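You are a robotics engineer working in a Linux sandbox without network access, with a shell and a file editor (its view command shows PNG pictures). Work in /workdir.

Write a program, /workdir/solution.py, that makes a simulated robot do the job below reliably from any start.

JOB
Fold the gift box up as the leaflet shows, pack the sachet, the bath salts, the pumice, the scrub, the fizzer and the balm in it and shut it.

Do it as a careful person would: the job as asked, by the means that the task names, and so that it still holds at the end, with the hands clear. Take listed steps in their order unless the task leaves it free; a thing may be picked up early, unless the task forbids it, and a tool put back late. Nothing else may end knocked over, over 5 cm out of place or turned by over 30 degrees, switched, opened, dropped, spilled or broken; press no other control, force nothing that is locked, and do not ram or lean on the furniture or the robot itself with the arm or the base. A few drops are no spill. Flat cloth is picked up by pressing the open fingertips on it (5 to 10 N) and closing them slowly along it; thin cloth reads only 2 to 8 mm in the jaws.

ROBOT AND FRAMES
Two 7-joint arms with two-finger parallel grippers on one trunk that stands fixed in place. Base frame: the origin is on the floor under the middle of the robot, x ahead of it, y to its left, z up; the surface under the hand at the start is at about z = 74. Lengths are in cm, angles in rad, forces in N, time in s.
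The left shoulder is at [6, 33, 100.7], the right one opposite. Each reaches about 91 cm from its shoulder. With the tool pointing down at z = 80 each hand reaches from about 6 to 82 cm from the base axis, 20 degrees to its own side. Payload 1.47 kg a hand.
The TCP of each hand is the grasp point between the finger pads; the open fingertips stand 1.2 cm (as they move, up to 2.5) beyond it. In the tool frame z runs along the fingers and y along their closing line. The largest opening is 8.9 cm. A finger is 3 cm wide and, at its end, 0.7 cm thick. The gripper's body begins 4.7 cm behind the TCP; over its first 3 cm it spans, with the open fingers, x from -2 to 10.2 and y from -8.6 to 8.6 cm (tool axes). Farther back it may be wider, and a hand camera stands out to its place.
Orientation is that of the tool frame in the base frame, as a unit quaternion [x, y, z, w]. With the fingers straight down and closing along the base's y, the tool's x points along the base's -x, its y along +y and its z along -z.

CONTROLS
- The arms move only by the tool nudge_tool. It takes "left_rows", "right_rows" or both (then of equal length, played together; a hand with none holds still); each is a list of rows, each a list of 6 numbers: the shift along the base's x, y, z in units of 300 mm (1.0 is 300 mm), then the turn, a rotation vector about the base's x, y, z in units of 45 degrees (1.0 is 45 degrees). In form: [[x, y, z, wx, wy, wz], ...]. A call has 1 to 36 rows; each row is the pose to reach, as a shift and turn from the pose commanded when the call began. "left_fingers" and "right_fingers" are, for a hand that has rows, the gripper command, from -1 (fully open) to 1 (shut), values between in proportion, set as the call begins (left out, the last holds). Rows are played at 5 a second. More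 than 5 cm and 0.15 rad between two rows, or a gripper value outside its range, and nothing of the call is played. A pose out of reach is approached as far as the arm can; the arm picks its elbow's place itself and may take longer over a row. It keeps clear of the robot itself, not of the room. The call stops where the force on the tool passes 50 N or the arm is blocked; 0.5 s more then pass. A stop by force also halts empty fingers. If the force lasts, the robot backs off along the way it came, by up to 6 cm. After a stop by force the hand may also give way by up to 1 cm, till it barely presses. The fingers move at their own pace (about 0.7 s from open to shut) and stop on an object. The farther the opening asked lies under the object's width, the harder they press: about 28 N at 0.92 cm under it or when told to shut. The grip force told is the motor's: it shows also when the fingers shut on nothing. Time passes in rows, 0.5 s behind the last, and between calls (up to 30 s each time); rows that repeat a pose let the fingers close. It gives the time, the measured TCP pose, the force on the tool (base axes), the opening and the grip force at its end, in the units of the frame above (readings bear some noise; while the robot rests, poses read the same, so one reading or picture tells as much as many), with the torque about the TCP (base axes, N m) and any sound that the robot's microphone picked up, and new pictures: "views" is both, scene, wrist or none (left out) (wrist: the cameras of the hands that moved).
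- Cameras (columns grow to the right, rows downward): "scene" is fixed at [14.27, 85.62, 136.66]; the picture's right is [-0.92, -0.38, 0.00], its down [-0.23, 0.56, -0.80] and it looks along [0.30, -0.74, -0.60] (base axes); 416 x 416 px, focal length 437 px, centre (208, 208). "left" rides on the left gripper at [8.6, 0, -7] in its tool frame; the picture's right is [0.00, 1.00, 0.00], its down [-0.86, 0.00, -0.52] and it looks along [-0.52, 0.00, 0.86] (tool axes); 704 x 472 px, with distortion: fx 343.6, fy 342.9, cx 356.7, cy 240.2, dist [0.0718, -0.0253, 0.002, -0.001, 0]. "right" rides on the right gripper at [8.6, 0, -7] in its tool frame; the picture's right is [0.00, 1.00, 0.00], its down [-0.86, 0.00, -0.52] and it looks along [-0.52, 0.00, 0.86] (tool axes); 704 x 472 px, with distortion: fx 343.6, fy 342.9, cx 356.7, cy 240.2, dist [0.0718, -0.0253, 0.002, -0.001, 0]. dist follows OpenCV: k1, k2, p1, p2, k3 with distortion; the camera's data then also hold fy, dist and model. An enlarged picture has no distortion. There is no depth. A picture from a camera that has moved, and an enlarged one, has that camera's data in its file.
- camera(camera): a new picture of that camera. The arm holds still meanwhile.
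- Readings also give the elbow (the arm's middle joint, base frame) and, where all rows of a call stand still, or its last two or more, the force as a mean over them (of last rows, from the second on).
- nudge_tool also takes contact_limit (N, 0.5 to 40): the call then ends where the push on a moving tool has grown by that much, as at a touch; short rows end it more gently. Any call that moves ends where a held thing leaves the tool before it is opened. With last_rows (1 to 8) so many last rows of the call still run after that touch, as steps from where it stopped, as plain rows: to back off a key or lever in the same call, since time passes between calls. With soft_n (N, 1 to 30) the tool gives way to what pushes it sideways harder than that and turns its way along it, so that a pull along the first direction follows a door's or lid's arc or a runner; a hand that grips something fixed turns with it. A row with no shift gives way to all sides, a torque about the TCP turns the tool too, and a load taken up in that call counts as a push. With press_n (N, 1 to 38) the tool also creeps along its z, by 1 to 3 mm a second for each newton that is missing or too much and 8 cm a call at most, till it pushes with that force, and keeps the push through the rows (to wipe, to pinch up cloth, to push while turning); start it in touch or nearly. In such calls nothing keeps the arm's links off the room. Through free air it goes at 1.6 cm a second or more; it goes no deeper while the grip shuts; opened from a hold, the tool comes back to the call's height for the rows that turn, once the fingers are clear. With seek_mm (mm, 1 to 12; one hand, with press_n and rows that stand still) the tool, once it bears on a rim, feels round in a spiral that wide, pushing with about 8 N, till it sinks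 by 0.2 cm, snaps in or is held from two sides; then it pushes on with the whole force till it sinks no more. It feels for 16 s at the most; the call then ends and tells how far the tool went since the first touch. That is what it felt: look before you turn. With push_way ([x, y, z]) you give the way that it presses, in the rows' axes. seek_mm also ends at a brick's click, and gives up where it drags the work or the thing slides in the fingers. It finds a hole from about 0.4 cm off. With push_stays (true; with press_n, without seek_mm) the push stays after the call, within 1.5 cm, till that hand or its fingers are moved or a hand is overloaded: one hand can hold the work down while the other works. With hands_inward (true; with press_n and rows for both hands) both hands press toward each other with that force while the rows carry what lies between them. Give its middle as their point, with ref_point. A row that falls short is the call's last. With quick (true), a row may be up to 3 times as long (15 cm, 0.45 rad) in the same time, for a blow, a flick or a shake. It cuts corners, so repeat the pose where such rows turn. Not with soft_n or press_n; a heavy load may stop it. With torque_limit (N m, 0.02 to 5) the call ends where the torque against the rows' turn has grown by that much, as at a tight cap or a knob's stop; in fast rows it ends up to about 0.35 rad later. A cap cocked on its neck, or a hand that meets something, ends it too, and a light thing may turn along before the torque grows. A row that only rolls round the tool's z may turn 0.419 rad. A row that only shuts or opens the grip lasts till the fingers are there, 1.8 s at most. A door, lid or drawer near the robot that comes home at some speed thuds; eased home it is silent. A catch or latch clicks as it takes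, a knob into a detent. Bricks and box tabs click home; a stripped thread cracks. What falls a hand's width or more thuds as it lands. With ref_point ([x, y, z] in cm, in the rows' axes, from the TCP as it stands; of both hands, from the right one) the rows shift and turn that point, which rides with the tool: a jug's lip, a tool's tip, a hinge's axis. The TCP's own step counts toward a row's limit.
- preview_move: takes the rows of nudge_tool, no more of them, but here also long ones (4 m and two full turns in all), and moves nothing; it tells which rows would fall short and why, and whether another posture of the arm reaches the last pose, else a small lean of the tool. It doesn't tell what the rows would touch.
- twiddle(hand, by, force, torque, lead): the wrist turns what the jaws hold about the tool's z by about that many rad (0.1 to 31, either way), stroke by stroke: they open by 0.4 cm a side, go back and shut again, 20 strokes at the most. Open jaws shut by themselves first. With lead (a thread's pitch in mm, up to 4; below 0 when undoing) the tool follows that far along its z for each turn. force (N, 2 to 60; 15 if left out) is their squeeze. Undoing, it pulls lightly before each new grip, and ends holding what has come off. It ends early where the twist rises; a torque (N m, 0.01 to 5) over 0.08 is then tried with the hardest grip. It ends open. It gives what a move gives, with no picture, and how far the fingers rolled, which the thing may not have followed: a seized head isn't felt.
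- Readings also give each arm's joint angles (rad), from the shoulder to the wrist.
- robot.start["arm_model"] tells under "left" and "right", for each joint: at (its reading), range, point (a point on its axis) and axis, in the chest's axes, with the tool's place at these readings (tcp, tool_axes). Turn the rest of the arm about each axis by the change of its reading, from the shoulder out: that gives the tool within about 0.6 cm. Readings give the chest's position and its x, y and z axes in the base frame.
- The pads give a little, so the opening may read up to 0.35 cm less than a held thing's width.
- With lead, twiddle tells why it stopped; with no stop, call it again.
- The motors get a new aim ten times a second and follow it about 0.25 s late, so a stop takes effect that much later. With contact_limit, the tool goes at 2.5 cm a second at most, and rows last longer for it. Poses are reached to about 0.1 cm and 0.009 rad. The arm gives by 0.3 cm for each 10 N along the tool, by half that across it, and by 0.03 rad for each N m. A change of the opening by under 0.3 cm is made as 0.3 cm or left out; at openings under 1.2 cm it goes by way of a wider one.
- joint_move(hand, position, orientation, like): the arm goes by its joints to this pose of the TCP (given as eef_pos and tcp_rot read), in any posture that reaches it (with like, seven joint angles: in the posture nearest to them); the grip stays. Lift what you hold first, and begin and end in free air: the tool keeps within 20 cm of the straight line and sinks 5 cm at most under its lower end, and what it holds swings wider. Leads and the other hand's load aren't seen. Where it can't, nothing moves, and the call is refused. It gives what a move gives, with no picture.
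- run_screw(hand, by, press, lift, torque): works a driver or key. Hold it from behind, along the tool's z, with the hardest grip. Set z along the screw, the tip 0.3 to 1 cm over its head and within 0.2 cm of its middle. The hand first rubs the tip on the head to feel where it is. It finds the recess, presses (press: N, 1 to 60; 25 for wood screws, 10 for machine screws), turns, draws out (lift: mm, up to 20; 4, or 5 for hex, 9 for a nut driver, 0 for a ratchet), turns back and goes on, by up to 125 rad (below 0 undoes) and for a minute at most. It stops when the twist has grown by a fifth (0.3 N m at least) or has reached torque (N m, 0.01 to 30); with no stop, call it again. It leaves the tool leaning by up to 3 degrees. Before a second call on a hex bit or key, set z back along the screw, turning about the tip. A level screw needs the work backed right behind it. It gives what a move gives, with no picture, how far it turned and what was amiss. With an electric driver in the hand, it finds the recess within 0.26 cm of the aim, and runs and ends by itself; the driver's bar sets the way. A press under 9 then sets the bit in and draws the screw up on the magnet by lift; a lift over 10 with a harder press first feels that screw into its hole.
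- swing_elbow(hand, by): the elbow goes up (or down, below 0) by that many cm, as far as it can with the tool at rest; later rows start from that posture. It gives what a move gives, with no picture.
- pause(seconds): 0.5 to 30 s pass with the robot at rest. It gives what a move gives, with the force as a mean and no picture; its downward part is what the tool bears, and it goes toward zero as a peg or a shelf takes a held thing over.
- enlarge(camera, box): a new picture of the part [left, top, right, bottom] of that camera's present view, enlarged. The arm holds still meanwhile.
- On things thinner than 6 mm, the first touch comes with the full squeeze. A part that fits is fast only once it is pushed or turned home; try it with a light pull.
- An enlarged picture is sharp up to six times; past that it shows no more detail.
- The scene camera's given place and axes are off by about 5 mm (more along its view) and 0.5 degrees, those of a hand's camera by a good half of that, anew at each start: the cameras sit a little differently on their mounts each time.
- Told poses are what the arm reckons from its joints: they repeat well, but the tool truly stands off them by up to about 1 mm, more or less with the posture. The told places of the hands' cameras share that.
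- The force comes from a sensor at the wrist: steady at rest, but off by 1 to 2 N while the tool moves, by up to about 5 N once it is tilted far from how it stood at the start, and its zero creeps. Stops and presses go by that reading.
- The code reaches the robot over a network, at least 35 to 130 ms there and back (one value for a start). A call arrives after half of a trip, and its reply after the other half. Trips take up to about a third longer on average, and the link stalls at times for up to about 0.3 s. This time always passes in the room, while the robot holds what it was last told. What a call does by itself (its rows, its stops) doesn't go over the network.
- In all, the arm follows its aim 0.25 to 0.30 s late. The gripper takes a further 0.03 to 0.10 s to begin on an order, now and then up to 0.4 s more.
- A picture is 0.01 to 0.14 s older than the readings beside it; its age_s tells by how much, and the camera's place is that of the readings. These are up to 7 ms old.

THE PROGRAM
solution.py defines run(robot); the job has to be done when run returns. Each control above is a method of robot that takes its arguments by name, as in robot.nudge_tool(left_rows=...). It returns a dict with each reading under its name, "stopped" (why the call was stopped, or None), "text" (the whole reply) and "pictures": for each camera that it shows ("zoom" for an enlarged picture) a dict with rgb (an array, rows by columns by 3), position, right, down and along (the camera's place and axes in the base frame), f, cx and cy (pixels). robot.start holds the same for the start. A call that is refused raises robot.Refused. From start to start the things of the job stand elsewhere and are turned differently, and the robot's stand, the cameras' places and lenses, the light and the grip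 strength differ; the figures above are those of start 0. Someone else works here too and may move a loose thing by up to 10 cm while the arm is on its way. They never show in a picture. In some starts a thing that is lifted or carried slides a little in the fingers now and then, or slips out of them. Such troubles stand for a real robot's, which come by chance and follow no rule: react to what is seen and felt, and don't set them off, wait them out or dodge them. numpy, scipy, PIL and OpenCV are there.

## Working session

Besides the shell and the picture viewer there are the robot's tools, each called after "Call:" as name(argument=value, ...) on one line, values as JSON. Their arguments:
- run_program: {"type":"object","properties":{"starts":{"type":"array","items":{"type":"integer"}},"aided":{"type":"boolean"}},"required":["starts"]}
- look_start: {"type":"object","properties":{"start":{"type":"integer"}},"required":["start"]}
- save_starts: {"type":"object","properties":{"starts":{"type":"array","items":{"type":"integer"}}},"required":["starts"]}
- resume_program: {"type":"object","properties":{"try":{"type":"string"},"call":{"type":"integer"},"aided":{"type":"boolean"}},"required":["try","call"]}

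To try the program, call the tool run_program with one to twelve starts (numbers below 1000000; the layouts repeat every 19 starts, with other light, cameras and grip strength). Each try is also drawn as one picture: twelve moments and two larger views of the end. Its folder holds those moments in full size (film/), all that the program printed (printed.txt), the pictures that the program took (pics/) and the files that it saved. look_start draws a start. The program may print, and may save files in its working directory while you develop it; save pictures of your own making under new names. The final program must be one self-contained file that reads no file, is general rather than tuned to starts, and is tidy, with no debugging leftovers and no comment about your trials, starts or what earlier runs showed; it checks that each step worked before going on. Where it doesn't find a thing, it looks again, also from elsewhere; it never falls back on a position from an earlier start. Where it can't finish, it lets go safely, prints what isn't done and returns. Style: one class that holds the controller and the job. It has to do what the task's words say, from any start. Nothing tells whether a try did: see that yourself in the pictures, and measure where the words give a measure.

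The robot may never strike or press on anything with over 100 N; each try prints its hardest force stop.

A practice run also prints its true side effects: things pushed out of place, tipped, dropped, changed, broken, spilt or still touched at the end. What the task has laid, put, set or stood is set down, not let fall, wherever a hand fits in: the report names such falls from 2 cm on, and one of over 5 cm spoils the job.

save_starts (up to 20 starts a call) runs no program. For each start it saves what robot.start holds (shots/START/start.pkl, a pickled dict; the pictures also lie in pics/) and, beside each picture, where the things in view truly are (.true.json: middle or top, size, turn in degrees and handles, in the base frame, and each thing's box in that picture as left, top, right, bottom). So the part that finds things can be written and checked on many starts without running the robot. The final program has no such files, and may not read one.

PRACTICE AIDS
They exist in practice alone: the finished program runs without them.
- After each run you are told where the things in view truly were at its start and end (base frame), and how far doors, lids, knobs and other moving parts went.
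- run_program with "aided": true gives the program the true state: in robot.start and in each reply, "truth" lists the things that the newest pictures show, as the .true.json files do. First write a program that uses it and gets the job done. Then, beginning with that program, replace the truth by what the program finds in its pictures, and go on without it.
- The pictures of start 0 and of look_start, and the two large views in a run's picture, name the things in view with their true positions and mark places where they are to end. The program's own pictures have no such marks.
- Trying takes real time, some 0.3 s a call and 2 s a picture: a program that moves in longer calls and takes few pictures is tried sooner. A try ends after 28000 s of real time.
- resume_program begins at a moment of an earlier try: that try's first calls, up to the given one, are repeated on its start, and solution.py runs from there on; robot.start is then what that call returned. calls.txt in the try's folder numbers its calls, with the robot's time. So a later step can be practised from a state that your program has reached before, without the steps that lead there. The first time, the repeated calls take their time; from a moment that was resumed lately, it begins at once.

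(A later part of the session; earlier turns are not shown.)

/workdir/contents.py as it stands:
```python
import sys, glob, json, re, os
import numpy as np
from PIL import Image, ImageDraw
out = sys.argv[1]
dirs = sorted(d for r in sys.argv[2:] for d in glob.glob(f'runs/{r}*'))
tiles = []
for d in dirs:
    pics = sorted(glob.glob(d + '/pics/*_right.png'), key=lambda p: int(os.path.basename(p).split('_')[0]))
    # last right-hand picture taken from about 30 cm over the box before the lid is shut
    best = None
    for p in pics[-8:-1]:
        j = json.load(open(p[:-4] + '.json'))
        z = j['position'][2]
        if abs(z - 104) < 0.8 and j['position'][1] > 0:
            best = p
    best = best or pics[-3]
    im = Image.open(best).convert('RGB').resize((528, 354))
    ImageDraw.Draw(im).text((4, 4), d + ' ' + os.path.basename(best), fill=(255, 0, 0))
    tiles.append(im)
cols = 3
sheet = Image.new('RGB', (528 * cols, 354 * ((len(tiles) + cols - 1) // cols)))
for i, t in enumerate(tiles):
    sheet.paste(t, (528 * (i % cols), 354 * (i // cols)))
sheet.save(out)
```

```bash
cd /workdir && sed -n 1,420p solution.py
```

```text
"""Fold the gift box, pack the six toiletries into it and shut it.

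Lengths are in cm and angles in degrees. The box frame has its origin on the table under the middle of the
base panel, x pointing away from the robot and y toward the lid. Every crease is folded past its final
angle and held, since card springs back, and every step is checked by fitting a model of the card to the
hand cameras' pictures.
"""
import contextlib
import math
from collections import namedtuple

import cv2
import numpy as np
from scipy.spatial.transform import Rotation

TABLE = 74.0
CARD = 0.3
SHOULDER = {'left': np.array([6.0, 33.0]), 'right': np.array([6.0, -33.0])}
HOME = np.array([40, -6, TABLE + 30])
DOWN = (0, 0, -1)
OPEN = 8.89
PAD = 0.6
LENS = (8.6, 0, -7)
NEAR, FAR = -1, 1
SIDE = {NEAR: 'near', FAR: 'far'}


def vec(*values):
    return np.array(values, float)


def sin(angle):
    return math.sin(math.radians(angle))


def cos(angle):
    return math.cos(math.radians(angle))


def wrap(angle, period=360):
    return (angle + period / 2) % period - period / 2


def turn(axis, angle):
    return cv2.Rodrigues(vec(*axis) * math.radians(angle))[0]


def yawed(angle):
    return turn((0, 0, 1), angle)


def spin_between(first, last):
    return Rotation.from_matrix(last[1] @ first[1].T).as_rotvec(degrees=True)


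def between(first, last, count):
    """Evenly spaced poses (place, orientation) from one pose on to another."""
    return [(first[0] + (last[0] - first[0]) * t, turn(spin_between(first, last), t) @ first[1])
            for t in np.arange(1, count + 1) / count]


def tool(camera, lean=0, toward=0):
    """Fingers down with the hand camera at the azimuth `camera`, then the wrist leant `toward` an azimuth."""
    return turn((-sin(toward), cos(toward), 0), lean) @ yawed(camera) @ np.diag([1.0, -1, -1])


def downward(camera):
    """The orientation in which the hand camera, at this azimuth, looks straight down."""
    return tool(camera, 31, camera + 180)


def pointing(way, camera):
    """Fingers along `way`, with the hand camera as nearly toward `camera` as it can be."""
    z = vec(*way) / np.linalg.norm(way)
    y = np.cross(z, camera)
    y /= np.linalg.norm(y)
    return np.column_stack([np.cross(y, z), y, z])


def tips(opening=0.0):
    """The point between the fingertips, in the tool frame; they swing on arcs as the jaws close."""
    return vec(0, 0, math.sqrt(5.5 ** 2 - (opening / 2 - 0.9) ** 2) - 3.0)


def fingertip(rot, side, opening=0.0, back=False):
    """The end of the pad, or of the back, of the finger that lies toward `side`."""
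    return tips(opening) + (0, np.sign(rot[:, 1] @ side) * (opening / 2 + PAD * back), 0)


def girth(rot, way, opening=0.0):
    """How far the fingertips' corners stand out along a direction from the point between them."""
    return 1.6 * abs(rot[:, 0] @ way) + (PAD + opening / 2) * abs(rot[:, 1] @ way)


def blank_panels():
    """The flat blank: name -> (parent, point on the crease, direction away from it, convex outline)."""
    def band(y0, y1, half0, half1):
        return [(-half0, y0), (half0, y0), (half1, y1), (-half1, y1)]

    panels = {'base': (None, (0, 0), (0, 1), band(-8.15, 8.15, 9.65, 9.65)),
              'front wall': ('base', (0, -8.15), (0, -1), band(-8.15, -12.95, 9.85, 9.85)),
              'wall top': ('front wall', (0, -12.95), (0, -1), band(-12.95, -13.65, 9.6, 9.6)),
              'inner wall': ('wall top', (0, -13.65), (0, -1), band(-13.65, -18.35, 9.4, 9.1)),
              'back wall': ('base', (0, 8.15), (0, 1), band(8.15, 12.95, 9.7, 9.7)),
              'lid': ('back wall', (0, 12.95), (0, 1), band(12.95, 28.3, 9.2, 9.2)),
              'flap': ('lid', (0, 28.3), (0, 1), band(28.3, 32.3, 8.6, 7.5))}
    for k, side in SIDE.items():
        wall = side + ' wall'
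        panels[wall] = ('base', (9.65 * k, 0), (k, 0),
                        [(9.65 * k, -7.85), (14.47 * k, -7.85), (14.47 * k, 7.85), (9.65 * k, 7.85)])
        for end, e, tip in (('front', -1, 13.9), ('back', 1, 13.4)):
            ear = [(10, 7.85), (14.3, 7.85), (14.3, tip - 2), (13.3, tip), (10, tip)]
            panels[f'{side} {end} ear'] = (wall, (0, 7.8 * e), (0, e), [(x * k, y * e) for x, y in ear])
        wing = [(9.18 + d, 13.6 + 0.27 * d * d) for d in range(5)] + [(13.2, 26.2), (9.18, 27.7)]
        panels[side + ' wing'] = ('lid', (9.18 * k, 0), (k, 0), [(x * k, y) for x, y in wing])
    return panels


PANELS = blank_panels()
FOOTPRINT = (10, 16, 14, 20)
FRONT = ('front wall', 'wall top', 'inner wall')
LID = ('back wall', 'lid', 'flap')
Item = namedtuple('Item', 'length width tint slot')
Blob = namedtuple('Blob', 'place heading brightness on_edge', defaults=(0, False))
# The tint is (log red / green, log blue / green); the slot is the item's place in the box frame.
ITEMS = {'sachet': Item(5.6, 3.8, (0.18, 0.4), (0.2, -2.5)),
         'bath salts': Item(5.8, 3.0, (-0.36, 0.2), (-0.3, 3.4)),
         'pumice': Item(4.2, 4.2, (-0.08, -0.03), (5.2, 3.1)),
         'scrub': Item(4.2, 4.2, (-0.08, -0.03), (-5.2, -2.4)),
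         'fizzer': Item(3.8, 3.8, (0.48, 0.22), (5.4, -2.8)),
         'balm': Item(3.6, 3.6, (0.06, -0.85), (-5.5, 3.4))}
GRID = np.dstack([*np.mgrid[0:110, -60:90], np.full((110, 150), TABLE)])


class GiftPacker:
    def __init__(self, robot):
        self.robot = robot
        self.reading = robot.start
        self.bias = {hand: vec(0, 0, 0) for hand in SHOULDER}
        self.aim = {hand: self.pose_of(hand) for hand in SHOULDER}
        self.box = {**dict.fromkeys(PANELS, 0.0), 'x': 0.0, 'y': 0.0, 'yaw': 0.0}
        self.busy = set()
        self.clicks = 0
        self.tabs_home = False
        self.outcomes = []
        self.items = {}
        self.strayed = set()
        self.load = None
        self.build_model()

    # Moving the hands

    def call(self, control, **arguments):
        reply = getattr(self.robot, control)(**arguments)
        if 'left_eef_pos' in reply:
            self.reading = reply
        self.clicks += str(reply.get('heard')).count('click')
        return reply

    def pose_of(self, hand):
        place, quaternion = self.reading[hand + '_eef_pos'], self.reading[hand + '_tcp_rot']
        return place - self.bias[hand], Rotation.from_quat(quaternion).as_matrix()

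    def sync(self, hand):
        self.aim[hand] = self.pose_of(hand)

    def at(self, point, rot, offset=tips()):
        """The pose that puts `offset` of the tool on a point of the box frame, with `rot` in the box frame."""
        axes = yawed(self.box['yaw'])
        return vec(self.box['x'], self.box['y'], TABLE) + axes @ (vec(*point) - rot @ offset), axes @ rot

    def local(self, point):
        return yawed(-self.box['yaw']) @ (point - vec(self.box['x'], self.box['y'], TABLE))

    def viewing(self, x, y, height, rot):
        """The pose that puts the hand camera at this offset from the box, along the robot's own axes."""
        return vec(self.box['x'] + x, self.box['y'] + y, TABLE + height) - rot @ LENS, rot

    def where(self, hand, offset=tips()):
        place, rot = self.pose_of(hand)
        return self.local(place + rot @ offset)

    def force(self, hand):
        """The force on the tool in the box frame."""
        force = self.reading.get(hand + '_mean force', self.reading[hand + '_contact_force'])
        return yawed(-self.box['yaw']) @ force

    def eased(self, hand, point, rot):
        """The orientation, leant toward or away from the shoulder as far as the arm's reach asks for."""
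        x, y, _ = self.local(vec(*SHOULDER[hand], TABLE)) - vec(*point) + 27 * rot[:, 2]
        distance = math.hypot(x, y)
        excess = np.clip(distance - np.clip(distance, 26, 68), -9, 13)
        return turn((-y / distance, x / distance, 0), math.degrees(math.asin(excess / 27))) @ rot

    def move(self, hand, poses, opening=None, step=3.0, hold=1, **options):
        """Go through the poses in straight lines and rest for `hold` rows; tells if a touch ended the move."""
        path = [self.aim[hand]]
        for pose in poses:
            count = max(np.linalg.norm(pose[0] - path[-1][0]) / step, np.linalg.norm(spin_between(path[-1], pose)) / 8)
            path += between(path[-1], pose, max(1, math.ceil(count)))
        path = path[1:] + path[-1:] * hold
        if opening is not None:
            options[hand + '_fingers'] = 1 - 2 * opening / OPEN
        while path:
            rows = []
            for pose in path[:36]:
                spin = spin_between(self.aim[hand], pose)
                if np.linalg.norm(spin) > 165:
                    break
                rows.append([*((pose[0] - self.aim[hand][0]) / 30).tolist(), *(spin / 45).tolist()])
            stopped = self.call('nudge_tool', **{hand + '_rows': rows}, **options)['stopped']
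            if stopped:
                self.sync(hand)
                if 'changed by' in stopped:
                    return True
                if self.load or 'held thing' not in stopped:
                    raise RuntimeError(stopped)
                gaps = [self.gap(hand, pose) for pose in path[:len(rows)]]
                return self.move(hand, path[int(np.argmin(gaps)):], step=step, hold=0, **options)
            self.aim[hand], path = path[len(rows) - 1], path[len(rows):]
            if 'press_n' not in options and self.gap(hand) > 0.5 + 0.1 * np.linalg.norm(self.force(hand)):
                self.sync(hand)
        return False

    def gap(self, hand, pose=None):
        """How far the tool is from a pose, or from its aim, with the turn counted over a finger's length."""
        (place, rot), (goal, goal_rot) = self.pose_of(hand), pose or self.aim[hand]
        return np.linalg.norm(place - goal) + 5 * Rotation.from_matrix(rot @ goal_rot.T).magnitude()

    def shift(self, hand, way, **options):
        place, rot = self.aim[hand]
        return self.move(hand, [(place + way, rot)], **options)

    def jaws(self, hand, opening):
        self.move(hand, [], opening, hold=4)
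        return self.reading[hand + '_opening']

    def travel(self, hand, pose, height, opening=None):
        """Go to a pose by way of the given height of the TCP over the table."""
        (start, first), (end, rot) = self.aim[hand], pose
        if self.gap(hand, pose) > 2:
            up, over = (vec(*place[:2], max(place[2], TABLE + height)) for place in (start, end))
            self.move(hand, [(up, first)], step=4, hold=0)
            self.glide(hand, (over, rot), opening)
        self.move(hand, [pose], opening)
        if self.gap(hand, pose) > 1.5:
            raise RuntimeError(f'the {hand} hand does not get to its place')

    def glide(self, hand, pose, opening=None, step=4):
        """Move through free air; the elbow swings with the tool, so the right one is put back on the way."""
        if hand == 'left':
            return self.move(hand, [pose], opening, step=step, hold=0)
        self.tuck_elbow()
        start = self.aim[hand]
        count = max(np.linalg.norm(spin_between(start, pose)) / 40, math.dist(start[0], pose[0]) / 20)
        for stage in between(start, pose, max(math.ceil(count), 1)):
            self.move(hand, [stage], opening, step=step, hold=0)
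            self.tuck_elbow()

    def tuck_elbow(self):
        """Keep the right elbow swung inward, away from the wall at that end of the table.

        A tightly folded arm may swing the other way round, which is not risked with a load.
        """
        (place, rot), shoulder = self.pose_of('right'), vec(*SHOULDER['right'], 100.7)
        axis = pointing(place - 24 * rot[:, 2] - shoulder, (0, 0, 1))
        up, outward, _ = (self.reading['right_elbow'] - shoulder) @ axis
        swivel, folded = math.degrees(math.atan2(-outward, up)), self.reading['right_joint angles'][3] > 2.65
        if swivel < -20:
            self.call('swing_elbow', hand='right', by=(math.hypot(up, outward) - up) * axis[2, 0])
        if swivel < 3 and not self.load:
            self.move('right', [(vec(*place[:2], HOME[2]), rot), (HOME, rot)])
            self.unwind('right', (HOME, tool(0)))
        elif (3 < swivel < 40 or swivel > 75) and not (self.load and folded):
            self.call('swing_elbow', hand='right', by=(math.hypot(up, outward) * cos(58) - up) * axis[2, 0])

    def unwind(self, hand, pose, bends=(0.0, 1.7, 1.3)):
        """Go to a pose high over the table with the wrist untwisted.

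        The left elbow is put straight up, with the shoulder, elbow and wrist bent about as given; the right one
        is kept inward, away from the wall at that end of the table.
        """
        place, rot = pose
        x, y = place[:2] - SHOULDER[hand]
        heading = math.atan2(y, x)
        roll = wrap(math.atan2(rot[1, 0], rot[0, 0]) - heading, 2 * math.pi)
        like = {'left': [-heading, bends[0], 0.0, bends[1], 0.0, bends[2], roll],
                'right': [heading - 2.0, -0.7, 1.7, 1.9, 0.7, 1.3, -roll - 0.6]}[hand]
        for _ in range(3):
            stopped = self.call('joint_move', hand=hand, position=(place + self.bias[hand]).tolist(),
                                orientation=Rotation.from_matrix(rot).as_quat().tolist(), like=like)['stopped']
            self.sync(hand)
            if not stopped:
                return
            self.shift(hand, vec(-5, 4, 2))
        raise RuntimeError(stopped)

    def swing_in_right(self):
        """Bring the right hand to the table; from out beside the robot it comes in over its shoulder."""
        (place, rot), axis = self.aim['right'], vec(*SHOULDER['right'], 0)
        x, y, z = place - axis
        if y < -0.6 * abs(x):
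            self.move('right', [(axis + (-2, 0.9 * y, z + 6), rot)], 0)
            self.move('right', [(axis + (-2, -12, 127), rot), (axis + (-4, 9, 127), rot)])
            self.unwind('right', (axis + (-4, 12, 127), tool(0)))
        self.unwind('right', (HOME, tool(0)))

    def press(self, hand, force, poses=(), hold=5, way=DOWN, **options):
        self.move(hand, poses, hold=hold, press_n=force, push_way=list(way), **options)

    def lift_off(self, hand, height=8):
        """Rise from a press, during which the aim has crept by an unknown amount."""
        top = self.pose_of(hand)[0][2] + height
        self.call('nudge_tool', **{hand + '_rows': [[0, 0, z / 30, 0, 0, 0] for z in (1, 2.5, 4, 4, 4)]})
        self.sync(hand)
        self.shift(hand, vec(0, 0, top - self.aim[hand][0][2]))
        self.busy.discard(hand)

    def lid_is_up(self):
        return self.box['back wall'] + self.box['lid'] > 11

    def clearance(self, hand):
        """The height at which a hand may cross the box; the right one never comes near the raised lid."""
        top = self.rims(self.frames(self.box))[:, 2].max() - TABLE
        return max(14, top + 5) if hand == 'left' else 14

    def park(self, hand):
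        self.travel(hand, self.parking(hand), self.clearance(hand))

    def parking(self, hand):
        """Where a hand is out of the other's way and its camera sees the box."""
        if hand == 'right':
            return self.viewing(min(15, 72 - self.box['x']), -20, 28, tool(0, 8 + max(self.box['x'] - 50, 0), -90))
        return self.viewing(*((7, 22, 42) if self.lid_is_up() else (5, 11, 32)), tool(0, 15, 180))

    def approach(self, hand, point, rot, offset, opening):
        """Hover at a point of the box frame, and follow the box if it is seen to have moved."""
        for last in (False, False, True):
            self.travel(hand, self.at(point, rot, offset), self.clearance(hand), opening)
            if not self.look(hand) and not last:
                before = self.at(point, rot, offset)
                self.inspect()
                if np.linalg.norm(before[0] - self.at(point, rot, offset)[0]) < 1:
                    return self.travel(hand, self.at(point, rot, offset), self.clearance(hand))
            elif self.gap(hand, self.at(point, rot, offset)) < 1.2:
                return
        raise RuntimeError('the box does not keep its place')

    def hold(self, hand, x, y, rot, opening, force, way=DOWN):
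        """Pin the card to the table with the fingertips."""
        low = CARD + girth(rot, (0, 0, 1), opening)
        self.approach(hand, (x, y, 10), rot, tips(opening), opening)
        self.move(hand, [self.at((x, y, low + 0.3), rot, tips(opening))], step=2)
        self.busy.add(hand)
        self.press(hand, 9, hold=4)
        self.press(hand, force, hold=6, way=way, push_stays=True)

    def wait(self, seconds):
        self.call('pause', seconds=seconds)

    # The card as the cameras see it

    def frames(self, state):
        """For each panel, the rotation and shift that take it from the flat blank to the base frame."""
        frames = {}
        for name, (parent, point, (u, v), _) in PANELS.items():
            if parent is None:
                frames[name] = yawed(state['yaw']), vec(state['x'], state['y'], TABLE)
            else:
                (rot, shift), fold = frames[parent], turn((v, -u, 0), state[name])
                pivot = vec(*point, CARD / 2)
                frames[name] = rot @ fold, shift + rot @ (pivot - fold @ pivot)
        return frames

    @staticmethod
    def eye(picture, state):
        """Place and axes of a picture's camera, corrected for how it sits on its mount."""
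        axes = np.column_stack([picture['right'], picture['down'], picture['along']])
        error = vec(*(state.get((picture['camera'], i), 0) for i in range(6)))
        return picture['position'] + axes @ error[:3], axes @ turn(error[3:], 1)

    def project(self, picture, state, points):
        """Base-frame points as directions (x / z, y / z) from the camera."""
        place, axes = self.eye(picture, state)
        seen = (points - place) @ axes
        return seen[..., :2] / np.maximum(seen[..., 2:], 1e-3)

    @staticmethod
    def sample(picture, image, rays):
        """The image's values in a two-dimensional array of directions; nan outside the picture."""
        x, y = np.moveaxis(np.clip(rays, -1.4, 1.4), -1, 0)
        k1, k2, p1, p2, k3 = picture.get('dist', np.zeros(5))
        r = x * x + y * y
        gain = 1 + r * (k1 + r * (k2 + r * k3))
        u = picture['cx'] + picture['f'] * (x * gain + 2 * p1 * x * y + p2 * (r + 2 * x * x))
        v = picture['cy'] + picture.get('fy', picture['f']) * (y * gain + p1 * (r + 2 * y * y) + 2 * p2 * x * y)
        return cv2.remap(image, np.float32(u - 0.5), np.float32(v - 0.5), cv2.INTER_LINEAR,
                         borderValue=(math.nan,) * 3)

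    def prepared(self, picture, camera):
        """The picture with measures of greenness added, and the hand's own fingers blanked out."""
        rgb = cv2.GaussianBlur(np.float32(picture['rgb']), (0, 0), 0.8)
        picture = {key: np.asarray(value) for key, value in picture.items() if value is not None}
        picture['camera'] = camera
        if camera in SHOULDER:
            picture['position'] = picture['position'] - self.bias[camera]
            (place, rot), opening = self.pose_of(camera), self.reading[camera + '_opening']
            half, end = opening / 2, tips(opening)[2] + 0.2
            for side in (-1, 1):
                corners = vec(*((x, side * y, z) for x in (-1.8, 1.8) for y, z in (
                    (half - 0.3, end), (half + 1.1, end), (half + 2.2, -1.5), (half - 0.6, -4.5), (half + 4.5, -4.5))))
                rays = self.project(picture, {}, place + corners @ rot.T)
                pixels = rays * picture['f'] + (picture['cx'], picture['cy'])
                cv2.fillConvexPoly(rgb, cv2.convexHull(np.int32(pixels)), (math.nan,) * 3)
        red, green, blue = cv2.split(rgb)
        return {**picture, 'rgb': rgb, 'contrast': green - red,
                'green': np.minimum(green - red, 2 * (green - blue) + 4) / (green + red + 12)}

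    def first_hit(self, picture, state, frames, rays):
        """Depth of the card along each direction, and whether a green face is met there, not a cut edge."""
```

Call:
run_program(starts=[456,457,461,464,470,474])

```text
start 456: the program ran to its end; ended at 1279 s after 788 calls; force stops 0; side effects: none; picture: runs/126_start456/film.png
truly, at the start (base frame, cm): gift box middle [38.0, 16.4, 74.1], turned 2.0 degrees; sachet middle [53.0, -29.7, 75.6], turned -125.0 degrees; gift box inside top [38.0, 16.6, 74.3], turned 2.0 degrees; bath salts middle [33.9, -25.4, 75.7], turned -134.0 degrees; pumice middle [46.2, -24.1, 75.5], turned -129.0 degrees; scrub middle [39.3, -18.7, 75.6], turned -137.0 degrees; fizzer middle [47.5, -36.5, 75.6], turned -129.0 degrees; balm middle [40.7, -31.0, 75.4], turned -119.0 degrees; pink toiletry tray middle [43.5, -27.5, 74.6], turned -129.0 degrees; gift box wall top middle [38.5, 3.1, 74.1], turned to -0.0 degrees (shut 90.0, open 0.0); gift box inner wall middle [38.6, 0.4, 74.1], turned to 0.0 degrees (shut 90.0, open 0.0); gift box front wall middle [38.4, 5.8, 74.1], turned to -0.0 degrees (shut 90.0, open 0.0); gift box right front ear middle [50.4, 6.1, 74.1], turned to -0.0 degrees (shut 90.0, open 0.0); gift box left front ear middle [26.4, 5.2, 74.1], turned to -0.0 degrees (shut 90.0, open 0.0); gift box right side middle [50.1, 16.8, 74.1], turned to 0.0 degrees (shut 90.0, open 0.0); gift box leaflet middle [65.7, 12.9, 87.3], turned -95.0 degrees
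truly, at the end (base frame, cm): gift box middle [39.1, 19.6, 74.1], turned 0.0 degrees; gift box inside top [39.1, 19.8, 74.3], turned 0.0 degrees; gift box wall top middle [39.1, 11.8, 79.0], turned to 89.0 degrees (shut 90.0, open 0.0); gift box right front ear middle [45.8, 11.7, 76.6], turned to 89.6 degrees (shut 90.0, open 0.0); gift box front wall middle [39.1, 11.4, 76.6], turned to 89.4 degrees (shut 90.0, open 0.0); gift box inner wall middle [39.1, 12.2, 76.6], turned to 90.4 degrees (shut 90.0, open 0.0); gift box lid flap middle [39.1, 12.6, 76.8], turned to 86.3 degrees (shut 90.0, open 0.0); gift box lid middle [39.1, 20.3, 78.9], turned to 93.2 degrees (shut 90.0, open 0.0); gift box leaflet middle [65.7, 12.9, 87.3], turned -95.0 degrees; gift box right lid wing middle [48.2, 20.0, 77.0], turned to 93.7 degrees (shut 90.0, open 0.0); gift box right side middle [48.8, 19.6, 76.6], turned to 89.5 degrees (shut 90.0, open 0.0); gift box left lid wing middle [30.0, 20.1, 77.0], turned to 92.4 degrees (shut 90.0, open 0.0); gift box left side middle [29.5, 19.7, 76.6], turned to 91.2 degrees (shut 90.0, open 0.0); gift box right back ear middle [46.1, 27.4, 76.6], turned to 89.4 degrees (shut 90.0, open 0.0); gift box back wall middle [39.2, 27.9, 76.6], turned to 87.4 degrees (shut 90.0, open 0.0); pink toiletry tray middle [43.5, -27.5, 74.6], turned -129.0 degrees
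truly, parts that move: gift box wall top turns from 90 (shut) to 0 (open) degrees: -0 at the start, -0 to 97.4 on the way, 89 at the end; gift box inner wall turns from 90 (shut) to 0 (open) degrees: 0 at the start, 0 to 124.2 on the way, 90.4 at the end; gift box front wall turns from 90 (shut) to 0 (open) degrees: -0 at the start, -0 to 91 on the way, 89.4 at the end; gift box right front ear turns from 90 (shut) to 0 (open) degrees: -0 at the start, -27.9 to 144.3 on the way, 89.6 at the end; gift box left front ear turns from 90 (shut) to 0 (open) degrees: -0 at the start, -59.9 to 148.9 on the way, 89.6 at the end; gift box right side turns from 90 (shut) to 0 (open) degrees: 0 at the start, 0 to 146.6 on the way, 89.5 at the end; gift box lid turns from 90 (shut) to 0 (open) degrees: 0 at the start, 0 to 93.2 on the way, 93.2 at the end; gift box back wall turns from 90 (shut) to 0 (open) degrees: -0 at the start, -0.6 to 90.5 on the way, 87.4 at the end
The box is folded, packed and shut.

start 457: the program ran to its end; ended at 1129 s after 721 calls; force stops 0; side effects: none; picture: runs/126_start457/film.png
truly, at the start (base frame, cm): gift box middle [67.9, 23.4, 74.1], turned 38.0 degrees; sachet middle [58.6, -13.4, 75.6], turned 65.0 degrees; gift box inside top [67.8, 23.6, 74.3], turned 38.0 degrees; bath salts middle [78.1, -14.5, 75.7], turned 56.0 degrees; pumice middle [66.2, -17.9, 75.5], turned 61.0 degrees; scrub middle [74.0, -22.0, 75.6], turned 53.0 degrees; fizzer middle [62.8, -5.8, 75.6], turned 61.0 degrees; balm middle [70.5, -10.2, 75.4], turned 71.0 degrees; gift box left back ear middle [51.9, 24.2, 74.1], turned to 0.0 degrees (shut 90.0, open 0.0); gift box left lid wing middle [46.2, 33.0, 74.1], turned to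 0.0 degrees (shut 90.0, open 0.0); gift box left side middle [58.4, 16.0, 74.1], turned to 0.0 degrees (shut 90.0, open 0.0); gift box back wall middle [61.3, 31.7, 74.1], turned to -0.0 degrees (shut 90.0, open 0.0); gift box lid middle [55.1, 39.6, 74.1], turned to -0.0 degrees (shut 90.0, open 0.0); gift box left front ear middle [65.1, 7.5, 74.1], turned to -0.0 degrees (shut 90.0, open 0.0); gift box lid flap middle [49.2, 47.2, 74.1], turned to 0.0 degrees (shut 90.0, open 0.0); pink toiletry tray middle [68.3, -14.0, 74.6], turned 61.0 degrees
truly, at the end (base frame, cm): gift box middle [58.3, 14.6, 74.1], turned 0.0 degrees; gift box inside top [58.3, 14.8, 74.3], turned 0.0 degrees; gift box wall top middle [58.3, 6.8, 79.0], turned to 89.9 degrees (shut 90.0, open 0.0); gift box right front ear middle [65.0, 6.8, 76.6], turned to 89.6 degrees (shut 90.0, open 0.0); gift box front wall middle [58.3, 6.4, 76.6], turned to 89.4 degrees (shut 90.0, open 0.0); gift box inner wall middle [58.3, 7.1, 76.6], turned to 89.8 degrees (shut 90.0, open 0.0); gift box lid flap middle [58.3, 7.6, 76.8], turned to 85.9 degrees (shut 90.0, open 0.0); pink toiletry tray middle [68.3, -14.0, 74.6], turned 61.0 degrees; gift box lid middle [58.3, 15.3, 78.9], turned to 93.2 degrees (shut 90.0, open 0.0); gift box right lid wing middle [67.2, 15.0, 77.0], turned to 98.5 degrees (shut 90.0, open 0.0); gift box right side middle [68.0, 14.6, 76.6], turned to 89.4 degrees (shut 90.0, open 0.0); gift box left side middle [48.6, 14.6, 76.6], turned to 90.3 degrees (shut 90.0, open 0.0); gift box right back ear middle [65.3, 22.4, 76.6], turned to 89.4 degrees (shut 90.0, open 0.0); gift box back wall middle [58.3, 22.9, 76.6], turned to 87.5 degrees (shut 90.0, open 0.0); gift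 box leaflet middle [99.3, 15.0, 87.3], turned -90.0 degrees
truly, parts that move: gift box left back ear turns from 90 (shut) to 0 (open) degrees: 0 at the start, -54.7 to 146.2 on the way, 89.4 at the end; gift box left lid wing turns from 90 (shut) to 0 (open) degrees: 0 at the start, 0 to 171.6 on the way, 98.1 at the end; gift box left side turns from 90 (shut) to 0 (open) degrees: 0 at the start, 0 to 153.5 on the way, 90.3 at the end; gift box back wall turns from 90 (shut) to 0 (open) degrees: -0 at the start, -0 to 90.6 on the way, 87.5 at the end; gift box lid turns from 90 (shut) to 0 (open) degrees: -0 at the start, -0 to 93.2 on the way, 93.2 at the end; gift box left front ear turns from 90 (shut) to 0 (open) degrees: -0 at the start, -54.8 to 148.9 on the way, 89.6 at the end; gift box lid flap turns from 90 (shut) to 0 (open) degrees: 0 at the start, -19.1 to 110.3 on the way, 85.9 at the end; gift box right back ear turns from 90 (shut) to 0 (open) degrees: 0 at the start, -24.4 to 145.5 on the way, 89.4 at the end
The box is folded, packed and shut.

start 461: the program ran to its end; ended at 1074 s after 698 calls; force stops 0; side effects: none; picture: runs/126_start461/film.png
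truly, at the start (base frame, cm): gift box middle [44.0, 20.7, 74.1], turned 35.0 degrees; sachet middle [57.7, -27.7, 75.6], turned -167.0 degrees; gift box inside top [43.9, 20.8, 74.3], turned 35.0 degrees; bath salts middle [46.6, -11.7, 75.7], turned -176.0 degrees; pumice middle [56.6, -19.0, 75.5], turned -171.0 degrees; scrub middle [55.1, -10.3, 75.6], turned -179.0 degrees; fizzer middle [49.2, -29.1, 75.6], turned -171.0 degrees; balm middle [47.9, -20.4, 75.4], turned -161.0 degrees; gift box left front ear middle [40.3, 5.0, 74.1], turned to -0.0 degrees (shut 90.0, open 0.0); gift box left side middle [34.2, 13.8, 74.1], turned to 0.0 degrees (shut 90.0, open 0.0); gift box front wall middle [50.1, 12.0, 74.1], turned to -0.0 degrees (shut 90.0, open 0.0); gift box wall top middle [51.7, 9.8, 74.1], turned to -0.0 degrees (shut 90.0, open 0.0); gift box inner wall middle [53.2, 7.6, 74.1], turned to -0.0 degrees (shut 90.0, open 0.0); pink toiletry tray middle [52.2, -19.7, 74.6], turned -171.0 degrees; gift box left back ear middle [28.1, 22.4, 74.1], turned to 0.0 degrees (shut 90.0, open 0.0); gift box back wall middle [38.0, 29.4, 74.1], turned to -0.0 degrees (shut 90.0, open 0.0)
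truly, at the end (base frame, cm): gift box middle [43.2, 18.6, 74.1], turned 0.0 degrees; gift box inside top [43.2, 18.7, 74.3], turned 0.0 degrees; gift box wall top middle [43.2, 10.7, 78.9], turned to 90.9 degrees (shut 90.0, open 0.0); gift box right front ear middle [49.9, 10.7, 76.6], turned to 89.6 degrees (shut 90.0, open 0.0); gift box front wall middle [43.2, 10.4, 76.6], turned to 89.4 degrees (shut 90.0, open 0.0); gift box lid flap middle [43.2, 11.5, 76.9], turned to 86.6 degrees (shut 90.0, open 0.0); gift box inner wall middle [43.2, 11.1, 76.6], turned to 88.3 degrees (shut 90.0, open 0.0); gift box lid middle [43.2, 19.3, 78.9], turned to 93.0 degrees (shut 90.0, open 0.0); gift box right lid wing middle [52.1, 19.0, 77.1], turned to 98.7 degrees (shut 90.0, open 0.0); gift box right side middle [52.9, 18.5, 76.6], turned to 89.6 degrees (shut 90.0, open 0.0); pink toiletry tray middle [52.2, -19.7, 74.6], turned -171.0 degrees; gift box left lid wing middle [34.3, 19.0, 77.1], turned to 98.7 degrees (shut 90.0, open 0.0); gift box left side middle [33.5, 18.6, 76.6], turned to 90.0 degrees (shut 90.0, open 0.0); gift box right back ear middle [50.2, 26.4, 76.6], turned to 89.4 degrees (shut 90.0, open 0.0); gift box back wall middle [43.2, 26.8, 76.6], turned to 87.4 degrees (shut 90.0, open 0.0); gift box leaflet middle [76.8, 24.4, 87.3], turned -80.0 degrees
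truly, parts that move: gift box left front ear turns from 90 (shut) to 0 (open) degrees: -0 at the start, -59.4 to 147.2 on the way, 89.6 at the end; gift box left side turns from 90 (shut) to 0 (open) degrees: 0 at the start, 0 to 154.8 on the way, 90 at the end; gift box front wall turns from 90 (shut) to 0 (open) degrees: -0 at the start, -0 to 90.6 on the way, 89.4 at the end; gift box wall top turns from 90 (shut) to 0 (open) degrees: -0 at the start, -0 to 98.1 on the way, 90.9 at the end; gift box inner wall turns from 90 (shut) to 0 (open) degrees: -0 at the start, -0 to 109.7 on the way, 88.3 at the end; gift box left back ear turns from 90 (shut) to 0 (open) degrees: 0 at the start, -59.3 to 149.6 on the way, 89.4 at the end; gift box back wall turns from 90 (shut) to 0 (open) degrees: -0 at the start, -0.6 to 90.6 on the way, 87.4 at the end; gift box right back ear turns from 90 (shut) to 0 (open) degrees: 0 at the start, -27.9 to 145.5 on the way, 89.4 at the end
The box is folded, packed and shut.

start 464: the program ran to its end; ended at 1202 s after 777 calls; force stops 0; side effects: none; picture: runs/126_start464/film.png
truly, at the start (base frame, cm): gift box middle [66.1, 29.2, 74.1], turned -4.0 degrees; sachet middle [68.0, -24.9, 75.6], turned 172.0 degrees; gift box inside top [66.2, 29.4, 74.3], turned -4.0 degrees; bath salts middle [63.3, -5.9, 75.7], turned 163.0 degrees; pumice middle [70.0, -16.3, 75.5], turned 168.0 degrees; scrub middle [71.7, -7.7, 75.6], turned 160.0 degrees; fizzer middle [59.5, -23.1, 75.6], turned 168.0 degrees; balm middle [61.4, -14.5, 75.4], turned 178.0 degrees; gift box left front ear middle [53.3, 19.4, 74.1], turned to -0.0 degrees (shut 90.0, open 0.0); gift box left side middle [54.1, 30.1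, 74.1], turned to 0.0 degrees (shut 90.0, open 0.0); gift box wall top middle [65.2, 15.9, 74.1], turned to -0.0 degrees (shut 90.0, open 0.0); gift box inner wall middle [65.0, 13.2, 74.1], turned to -0.0 degrees (shut 90.0, open 0.0); gift box front wall middle [65.4, 18.6, 74.1], turned to -0.0 degrees (shut 90.0, open 0.0); gift box left back ear middle [54.9, 40.6, 74.1], turned to 0.0 degrees (shut 90.0, open 0.0); gift box back wall middle [66.9, 39.7, 74.1], turned to -0.0 degrees (shut 90.0, open 0.0)
truly, at the end (base frame, cm): gift box middle [58.5, 13.4, 74.1], turned -1.0 degrees; gift box inside top [58.5, 13.6, 74.3], turned -1.0 degrees; gift box wall top middle [58.3, 5.5, 79.0], turned to 90.2 degrees (shut 90.0, open 0.0); gift box right front ear middle [65.1, 5.4, 76.6], turned to 89.6 degrees (shut 90.0, open 0.0); gift box front wall middle [58.3, 5.2, 76.6], turned to 89.4 degrees (shut 90.0, open 0.0); gift box lid flap middle [58.4, 6.4, 76.9], turned to 86.7 degrees (shut 90.0, open 0.0); gift box inner wall middle [58.4, 5.9, 76.6], turned to 89.0 degrees (shut 90.0, open 0.0); pink toiletry tray middle [65.7, -15.4, 74.6], turned 168.0 degrees; gift box lid middle [58.6, 14.1, 78.9], turned to 92.9 degrees (shut 90.0, open 0.0); gift box right lid wing middle [67.5, 13.6, 77.1], turned to 99.0 degrees (shut 90.0, open 0.0); gift box right side middle [68.2, 13.2, 76.6], turned to 89.5 degrees (shut 90.0, open 0.0); gift box left lid wing middle [49.6, 14.0, 77.1], turned to 98.3 degrees (shut 90.0, open 0.0); gift box left side middle [48.9, 13.6, 76.6], turned to 91.1 degrees (shut 90.0, open 0.0); gift box right back ear middle [65.7, 21.1, 76.6], turned to 89.4 degrees (shut 90.0, open 0.0); gift box back wall middle [58.7, 21.7,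 76.6], turned to 87.4 degrees (shut 90.0, open 0.0)
truly, parts that move: gift box left front ear turns from 90 (shut) to 0 (open) degrees: -0 at the start, -57.2 to 147.9 on the way, 89.6 at the end; gift box left side turns from 90 (shut) to 0 (open) degrees: 0 at the start, 0 to 154.2 on the way, 91.1 at the end; gift box wall top turns from 90 (shut) to 0 (open) degrees: -0 at the start, -0 to 99.2 on the way, 90.2 at the end; gift box inner wall turns from 90 (shut) to 0 (open) degrees: -0 at the start, -0 to 109.6 on the way, 89 at the end; gift box front wall turns from 90 (shut) to 0 (open) degrees: -0 at the start, -0 to 90.8 on the way, 89.4 at the end; gift box left back ear turns from 90 (shut) to 0 (open) degrees: 0 at the start, -57.2 to 148.4 on the way, 89.5 at the end; gift box back wall turns from 90 (shut) to 0 (open) degrees: -0 at the start, -0 to 90.6 on the way, 87.4 at the end; gift box lid turns from 90 (shut) to 0 (open) degrees: 0 at the start, 0 to 92.9 on the way, 92.9 at the end
the front wall: the inner wall has landed on an ear
packing the sachet: a finger has landed on something
The box is folded, packed and shut.

start 470: the program ran to its end; ended at 1164 s after 737 calls; force stops 0; side effects: none; picture: runs/126_start470/film.png
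truly, at the start (base frame, cm): gift box middle [33.8, 13.2, 74.1], turned -10.0 degrees; sachet middle [26.6, -21.1, 75.6], turned 16.0 degrees; gift box inside top [33.9, 13.3, 74.3], turned -10.0 degrees; bath salts middle [38.7, -36.5, 75.7], turned 7.0 degrees; pumice middle [28.3, -29.7, 75.5], turned 12.0 degrees; scrub middle [30.3, -38.3, 75.6], turned 4.0 degrees; fizzer middle [35.1, -19.2, 75.6], turned 12.0 degrees; balm middle [36.9, -27.8, 75.4], turned 22.0 degrees; gift box right front ear middle [43.8, 0.5, 74.1], turned to -0.0 degrees (shut 90.0, open 0.0); gift box inner wall middle [31.0, -2.6, 74.1], turned to 0.0 degrees (shut 90.0, open 0.0); gift box wall top middle [31.5, 0.1, 74.1], turned to -0.0 degrees (shut 90.0, open 0.0); gift box front wall middle [32.0, 2.7, 74.1], turned to -0.0 degrees (shut 90.0, open 0.0); gift box right side middle [45.7, 11.1, 74.1], turned to 0.0 degrees (shut 90.0, open 0.0); gift box left front ear middle [20.1, 4.7, 74.1], turned to -0.0 degrees (shut 90.0, open 0.0); gift box leaflet middle [67.4, 9.1, 87.3], turned -96.0 degrees; gift box left side middle [21.9, 15.3, 74.1], turned to 0.0 degrees (shut 90.0, open 0.0)
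truly, at the end (base frame, cm): gift box middle [41.1, 19.5, 74.1], turned 0.0 degrees; gift box inside top [41.1, 19.7, 74.3], turned 0.0 degrees; gift box wall top middle [41.1, 11.7, 78.9], turned to 91.1 degrees (shut 90.0, open 0.0); gift box right front ear middle [47.9, 11.7, 76.6], turned to 89.6 degrees (shut 90.0, open 0.0); gift box front wall middle [41.1, 11.3, 76.6], turned to 89.4 degrees (shut 90.0, open 0.0); gift box inner wall middle [41.1, 12.1, 76.6], turned to 88.0 degrees (shut 90.0, open 0.0); gift box lid flap middle [41.1, 12.5, 76.9], turned to 86.6 degrees (shut 90.0, open 0.0); gift box leaflet middle [67.4, 9.1, 87.3], turned -96.0 degrees; gift box lid middle [41.1, 20.2, 78.9], turned to 93.0 degrees (shut 90.0, open 0.0); gift box right lid wing middle [50.0, 20.0, 77.1], turned to 98.6 degrees (shut 90.0, open 0.0); gift box right side middle [50.8, 19.6, 76.6], turned to 89.7 degrees (shut 90.0, open 0.0); gift box left lid wing middle [32.2, 19.9, 77.1], turned to 98.6 degrees (shut 90.0, open 0.0); gift box left side middle [31.5, 19.5, 76.6], turned to 90.0 degrees (shut 90.0, open 0.0); gift box right back ear middle [48.1, 27.4, 76.6], turned to 89.4 degrees (shut 90.0, open 0.0); gift box back wall middle [41.1, 27.8, 76.6], turned to 87.4 degrees (shut 90.0, open 0.0); pink toiletry tray middle [32.6, -28.8, 74.6], turned 12.0 degrees
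truly, parts that move: gift box right front ear turns from 90 (shut) to 0 (open) degrees: -0 at the start, -27.9 to 145.9 on the way, 89.6 at the end; gift box inner wall turns from 90 (shut) to 0 (open) degrees: 0 at the start, 0 to 109.7 on the way, 88 at the end; gift box wall top turns from 90 (shut) to 0 (open) degrees: -0 at the start, -0 to 98.3 on the way, 91.1 at the end; gift box front wall turns from 90 (shut) to 0 (open) degrees: -0 at the start, -0 to 90.6 on the way, 89.4 at the end; gift box right side turns from 90 (shut) to 0 (open) degrees: 0 at the start, 0 to 146.6 on the way, 89.7 at the end; gift box left front ear turns from 90 (shut) to 0 (open) degrees: -0 at the start, -61.6 to 147.8 on the way, 89.6 at the end; gift box left side turns from 90 (shut) to 0 (open) degrees: 0 at the start, 0 to 155.5 on the way, 90 at the end; gift box lid turns from 90 (shut) to 0 (open) degrees: 0 at the start, 0 to 93.1 on the way, 93 at the end
packing the pumice: the jaws have missed it
The box is folded, packed and shut.

start 474: the program ran to its end; ended at 1011 s after 646 calls; force stops 0; side effects: none; picture: runs/126_start474/film.png
truly, at the start (base frame, cm): gift box middle [42.1, 22.1, 74.1], turned 5.0 degrees; sachet middle [61.7, -12.1, 75.6], turned -85.0 degrees; gift box inside top [42.1, 22.3, 74.3], turned 5.0 degrees; bath salts middle [44.2, -20.8, 75.7], turned -94.0 degrees; pumice middle [52.9, -12.0, 75.5], turned -89.0 degrees; scrub middle [44.1, -12.2, 75.6], turned -97.0 degrees; fizzer middle [61.8, -20.8, 75.6], turned -89.0 degrees; balm middle [53.0, -20.8, 75.4], turned -79.0 degrees; gift box front wall middle [43.1, 11.6, 74.1], turned to -0.0 degrees (shut 90.0, open 0.0); gift box wall top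 middle [43.3, 8.9, 74.1], turned to -0.0 degrees (shut 90.0, open 0.0); gift box inner wall middle [43.6, 6.2, 74.1], turned to 0.0 degrees (shut 90.0, open 0.0); pink toiletry tray middle [52.9, -16.4, 74.6], turned -89.0 degrees; gift box right front ear middle [55.1, 12.5, 74.1], turned to -0.0 degrees (shut 90.0, open 0.0); gift box right side middle [54.1, 23.2, 74.1], turned to 0.0 degrees (shut 90.0, open 0.0); gift box left front ear middle [31.1, 10.3, 74.1], turned to -0.0 degrees (shut 90.0, open 0.0); gift box left side middle [30.1, 21.0, 74.1], turned to 0.0 degrees (shut 90.0, open 0.0)
truly, at the end (base frame, cm): gift box middle [43.1, 18.2, 74.1], turned 0.0 degrees; gift box inside top [43.1, 18.4, 74.3], turned 0.0 degrees; gift box wall top middle [43.1, 10.3, 79.0], turned to 87.0 degrees (shut 90.0, open 0.0); gift box right front ear middle [49.9, 10.3, 76.6], turned to 89.6 degrees (shut 90.0, open 0.0); gift box front wall middle [43.1, 10.0, 76.6], turned to 89.4 degrees (shut 90.0, open 0.0); gift box inner wall middle [43.1, 10.7, 76.6], turned to 92.2 degrees (shut 90.0, open 0.0); gift box lid flap middle [43.1, 11.1, 76.8], turned to 88.1 degrees (shut 90.0, open 0.0); gift box lid middle [43.1, 18.8, 78.9], turned to 91.9 degrees (shut 90.0, open 0.0); gift box right lid wing middle [52.1, 18.5, 77.0], turned to 98.7 degrees (shut 90.0, open 0.0); gift box right side middle [52.8, 18.2, 76.6], turned to 89.2 degrees (shut 90.0, open 0.0); pink toiletry tray middle [52.9, -16.4, 74.6], turned -89.0 degrees; gift box left lid wing middle [34.2, 18.5, 77.0], turned to 98.5 degrees (shut 90.0, open 0.0); gift box left side middle [33.5, 18.2, 76.6], turned to 90.0 degrees (shut 90.0, open 0.0); gift box right back ear middle [50.1, 26.0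, 76.6], turned to 89.5 degrees (shut 90.0, open 0.0); gift box back wall middle [43.2, 26.4, 76.6], turned to 88.7 degrees (shut 90.0, open 0.0); gift box leaflet middle [69.8, 26.0, 87.3], turned -90.0 degrees
truly, parts that move: gift box front wall turns from 90 (shut) to 0 (open) degrees: -0 at the start, -0 to 90.6 on the way, 89.4 at the end; gift box wall top turns from 90 (shut) to 0 (open) degrees: -0 at the start, -0 to 97.4 on the way, 87 at the end; gift box inner wall turns from 90 (shut) to 0 (open) degrees: 0 at the start, 0 to 109.6 on the way, 92.2 at the end; gift box right front ear turns from 90 (shut) to 0 (open) degrees: -0 at the start, -28.1 to 146 on the way, 89.6 at the end; gift box right side turns from 90 (shut) to 0 (open) degrees: 0 at the start, 0 to 146.8 on the way, 89.2 at the end; gift box left front ear turns from 90 (shut) to 0 (open) degrees: -0 at the start, -59.1 to 142.8 on the way, 89.6 at the end; gift box left side turns from 90 (shut) to 0 (open) degrees: 0 at the start, 0 to 154.7 on the way, 90 at the end; gift box lid turns from 90 (shut) to 0 (open) degrees: 0 at the start, 0 to 91.9 on the way, 91.9 at the end
The box is folded, packed and shut.
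```

```bash
cd /workdir && python3 contents.py c.png 126; ls runs/126_start456/film/; python3 - <<'E'
import glob
from PIL import Image
ds=sorted(glob.glob('runs/126_start*'))
tiles=[]
for d in ds:
    im=Image.open(d+'/film.png').convert('RGB')
    print(d, im.size)
E
cmp solution.py final_v4.py && echo same
```

```text
00_0s.png
01_51s.png
02_84s.png
03_138s.png
04_220s.png
05_312s.png
06_466s.png
07_606s.png
08_749s.png
09_927s.png
10_1083s.png
11_1279s.png
runs/126_start456 (1280, 1000)
runs/126_start457 (1280, 1000)
runs/126_start461 (1280, 1000)
runs/126_start464 (1280, 1000)
runs/126_start470 (1280, 1000)
runs/126_start474 (1280, 1000)
same
```

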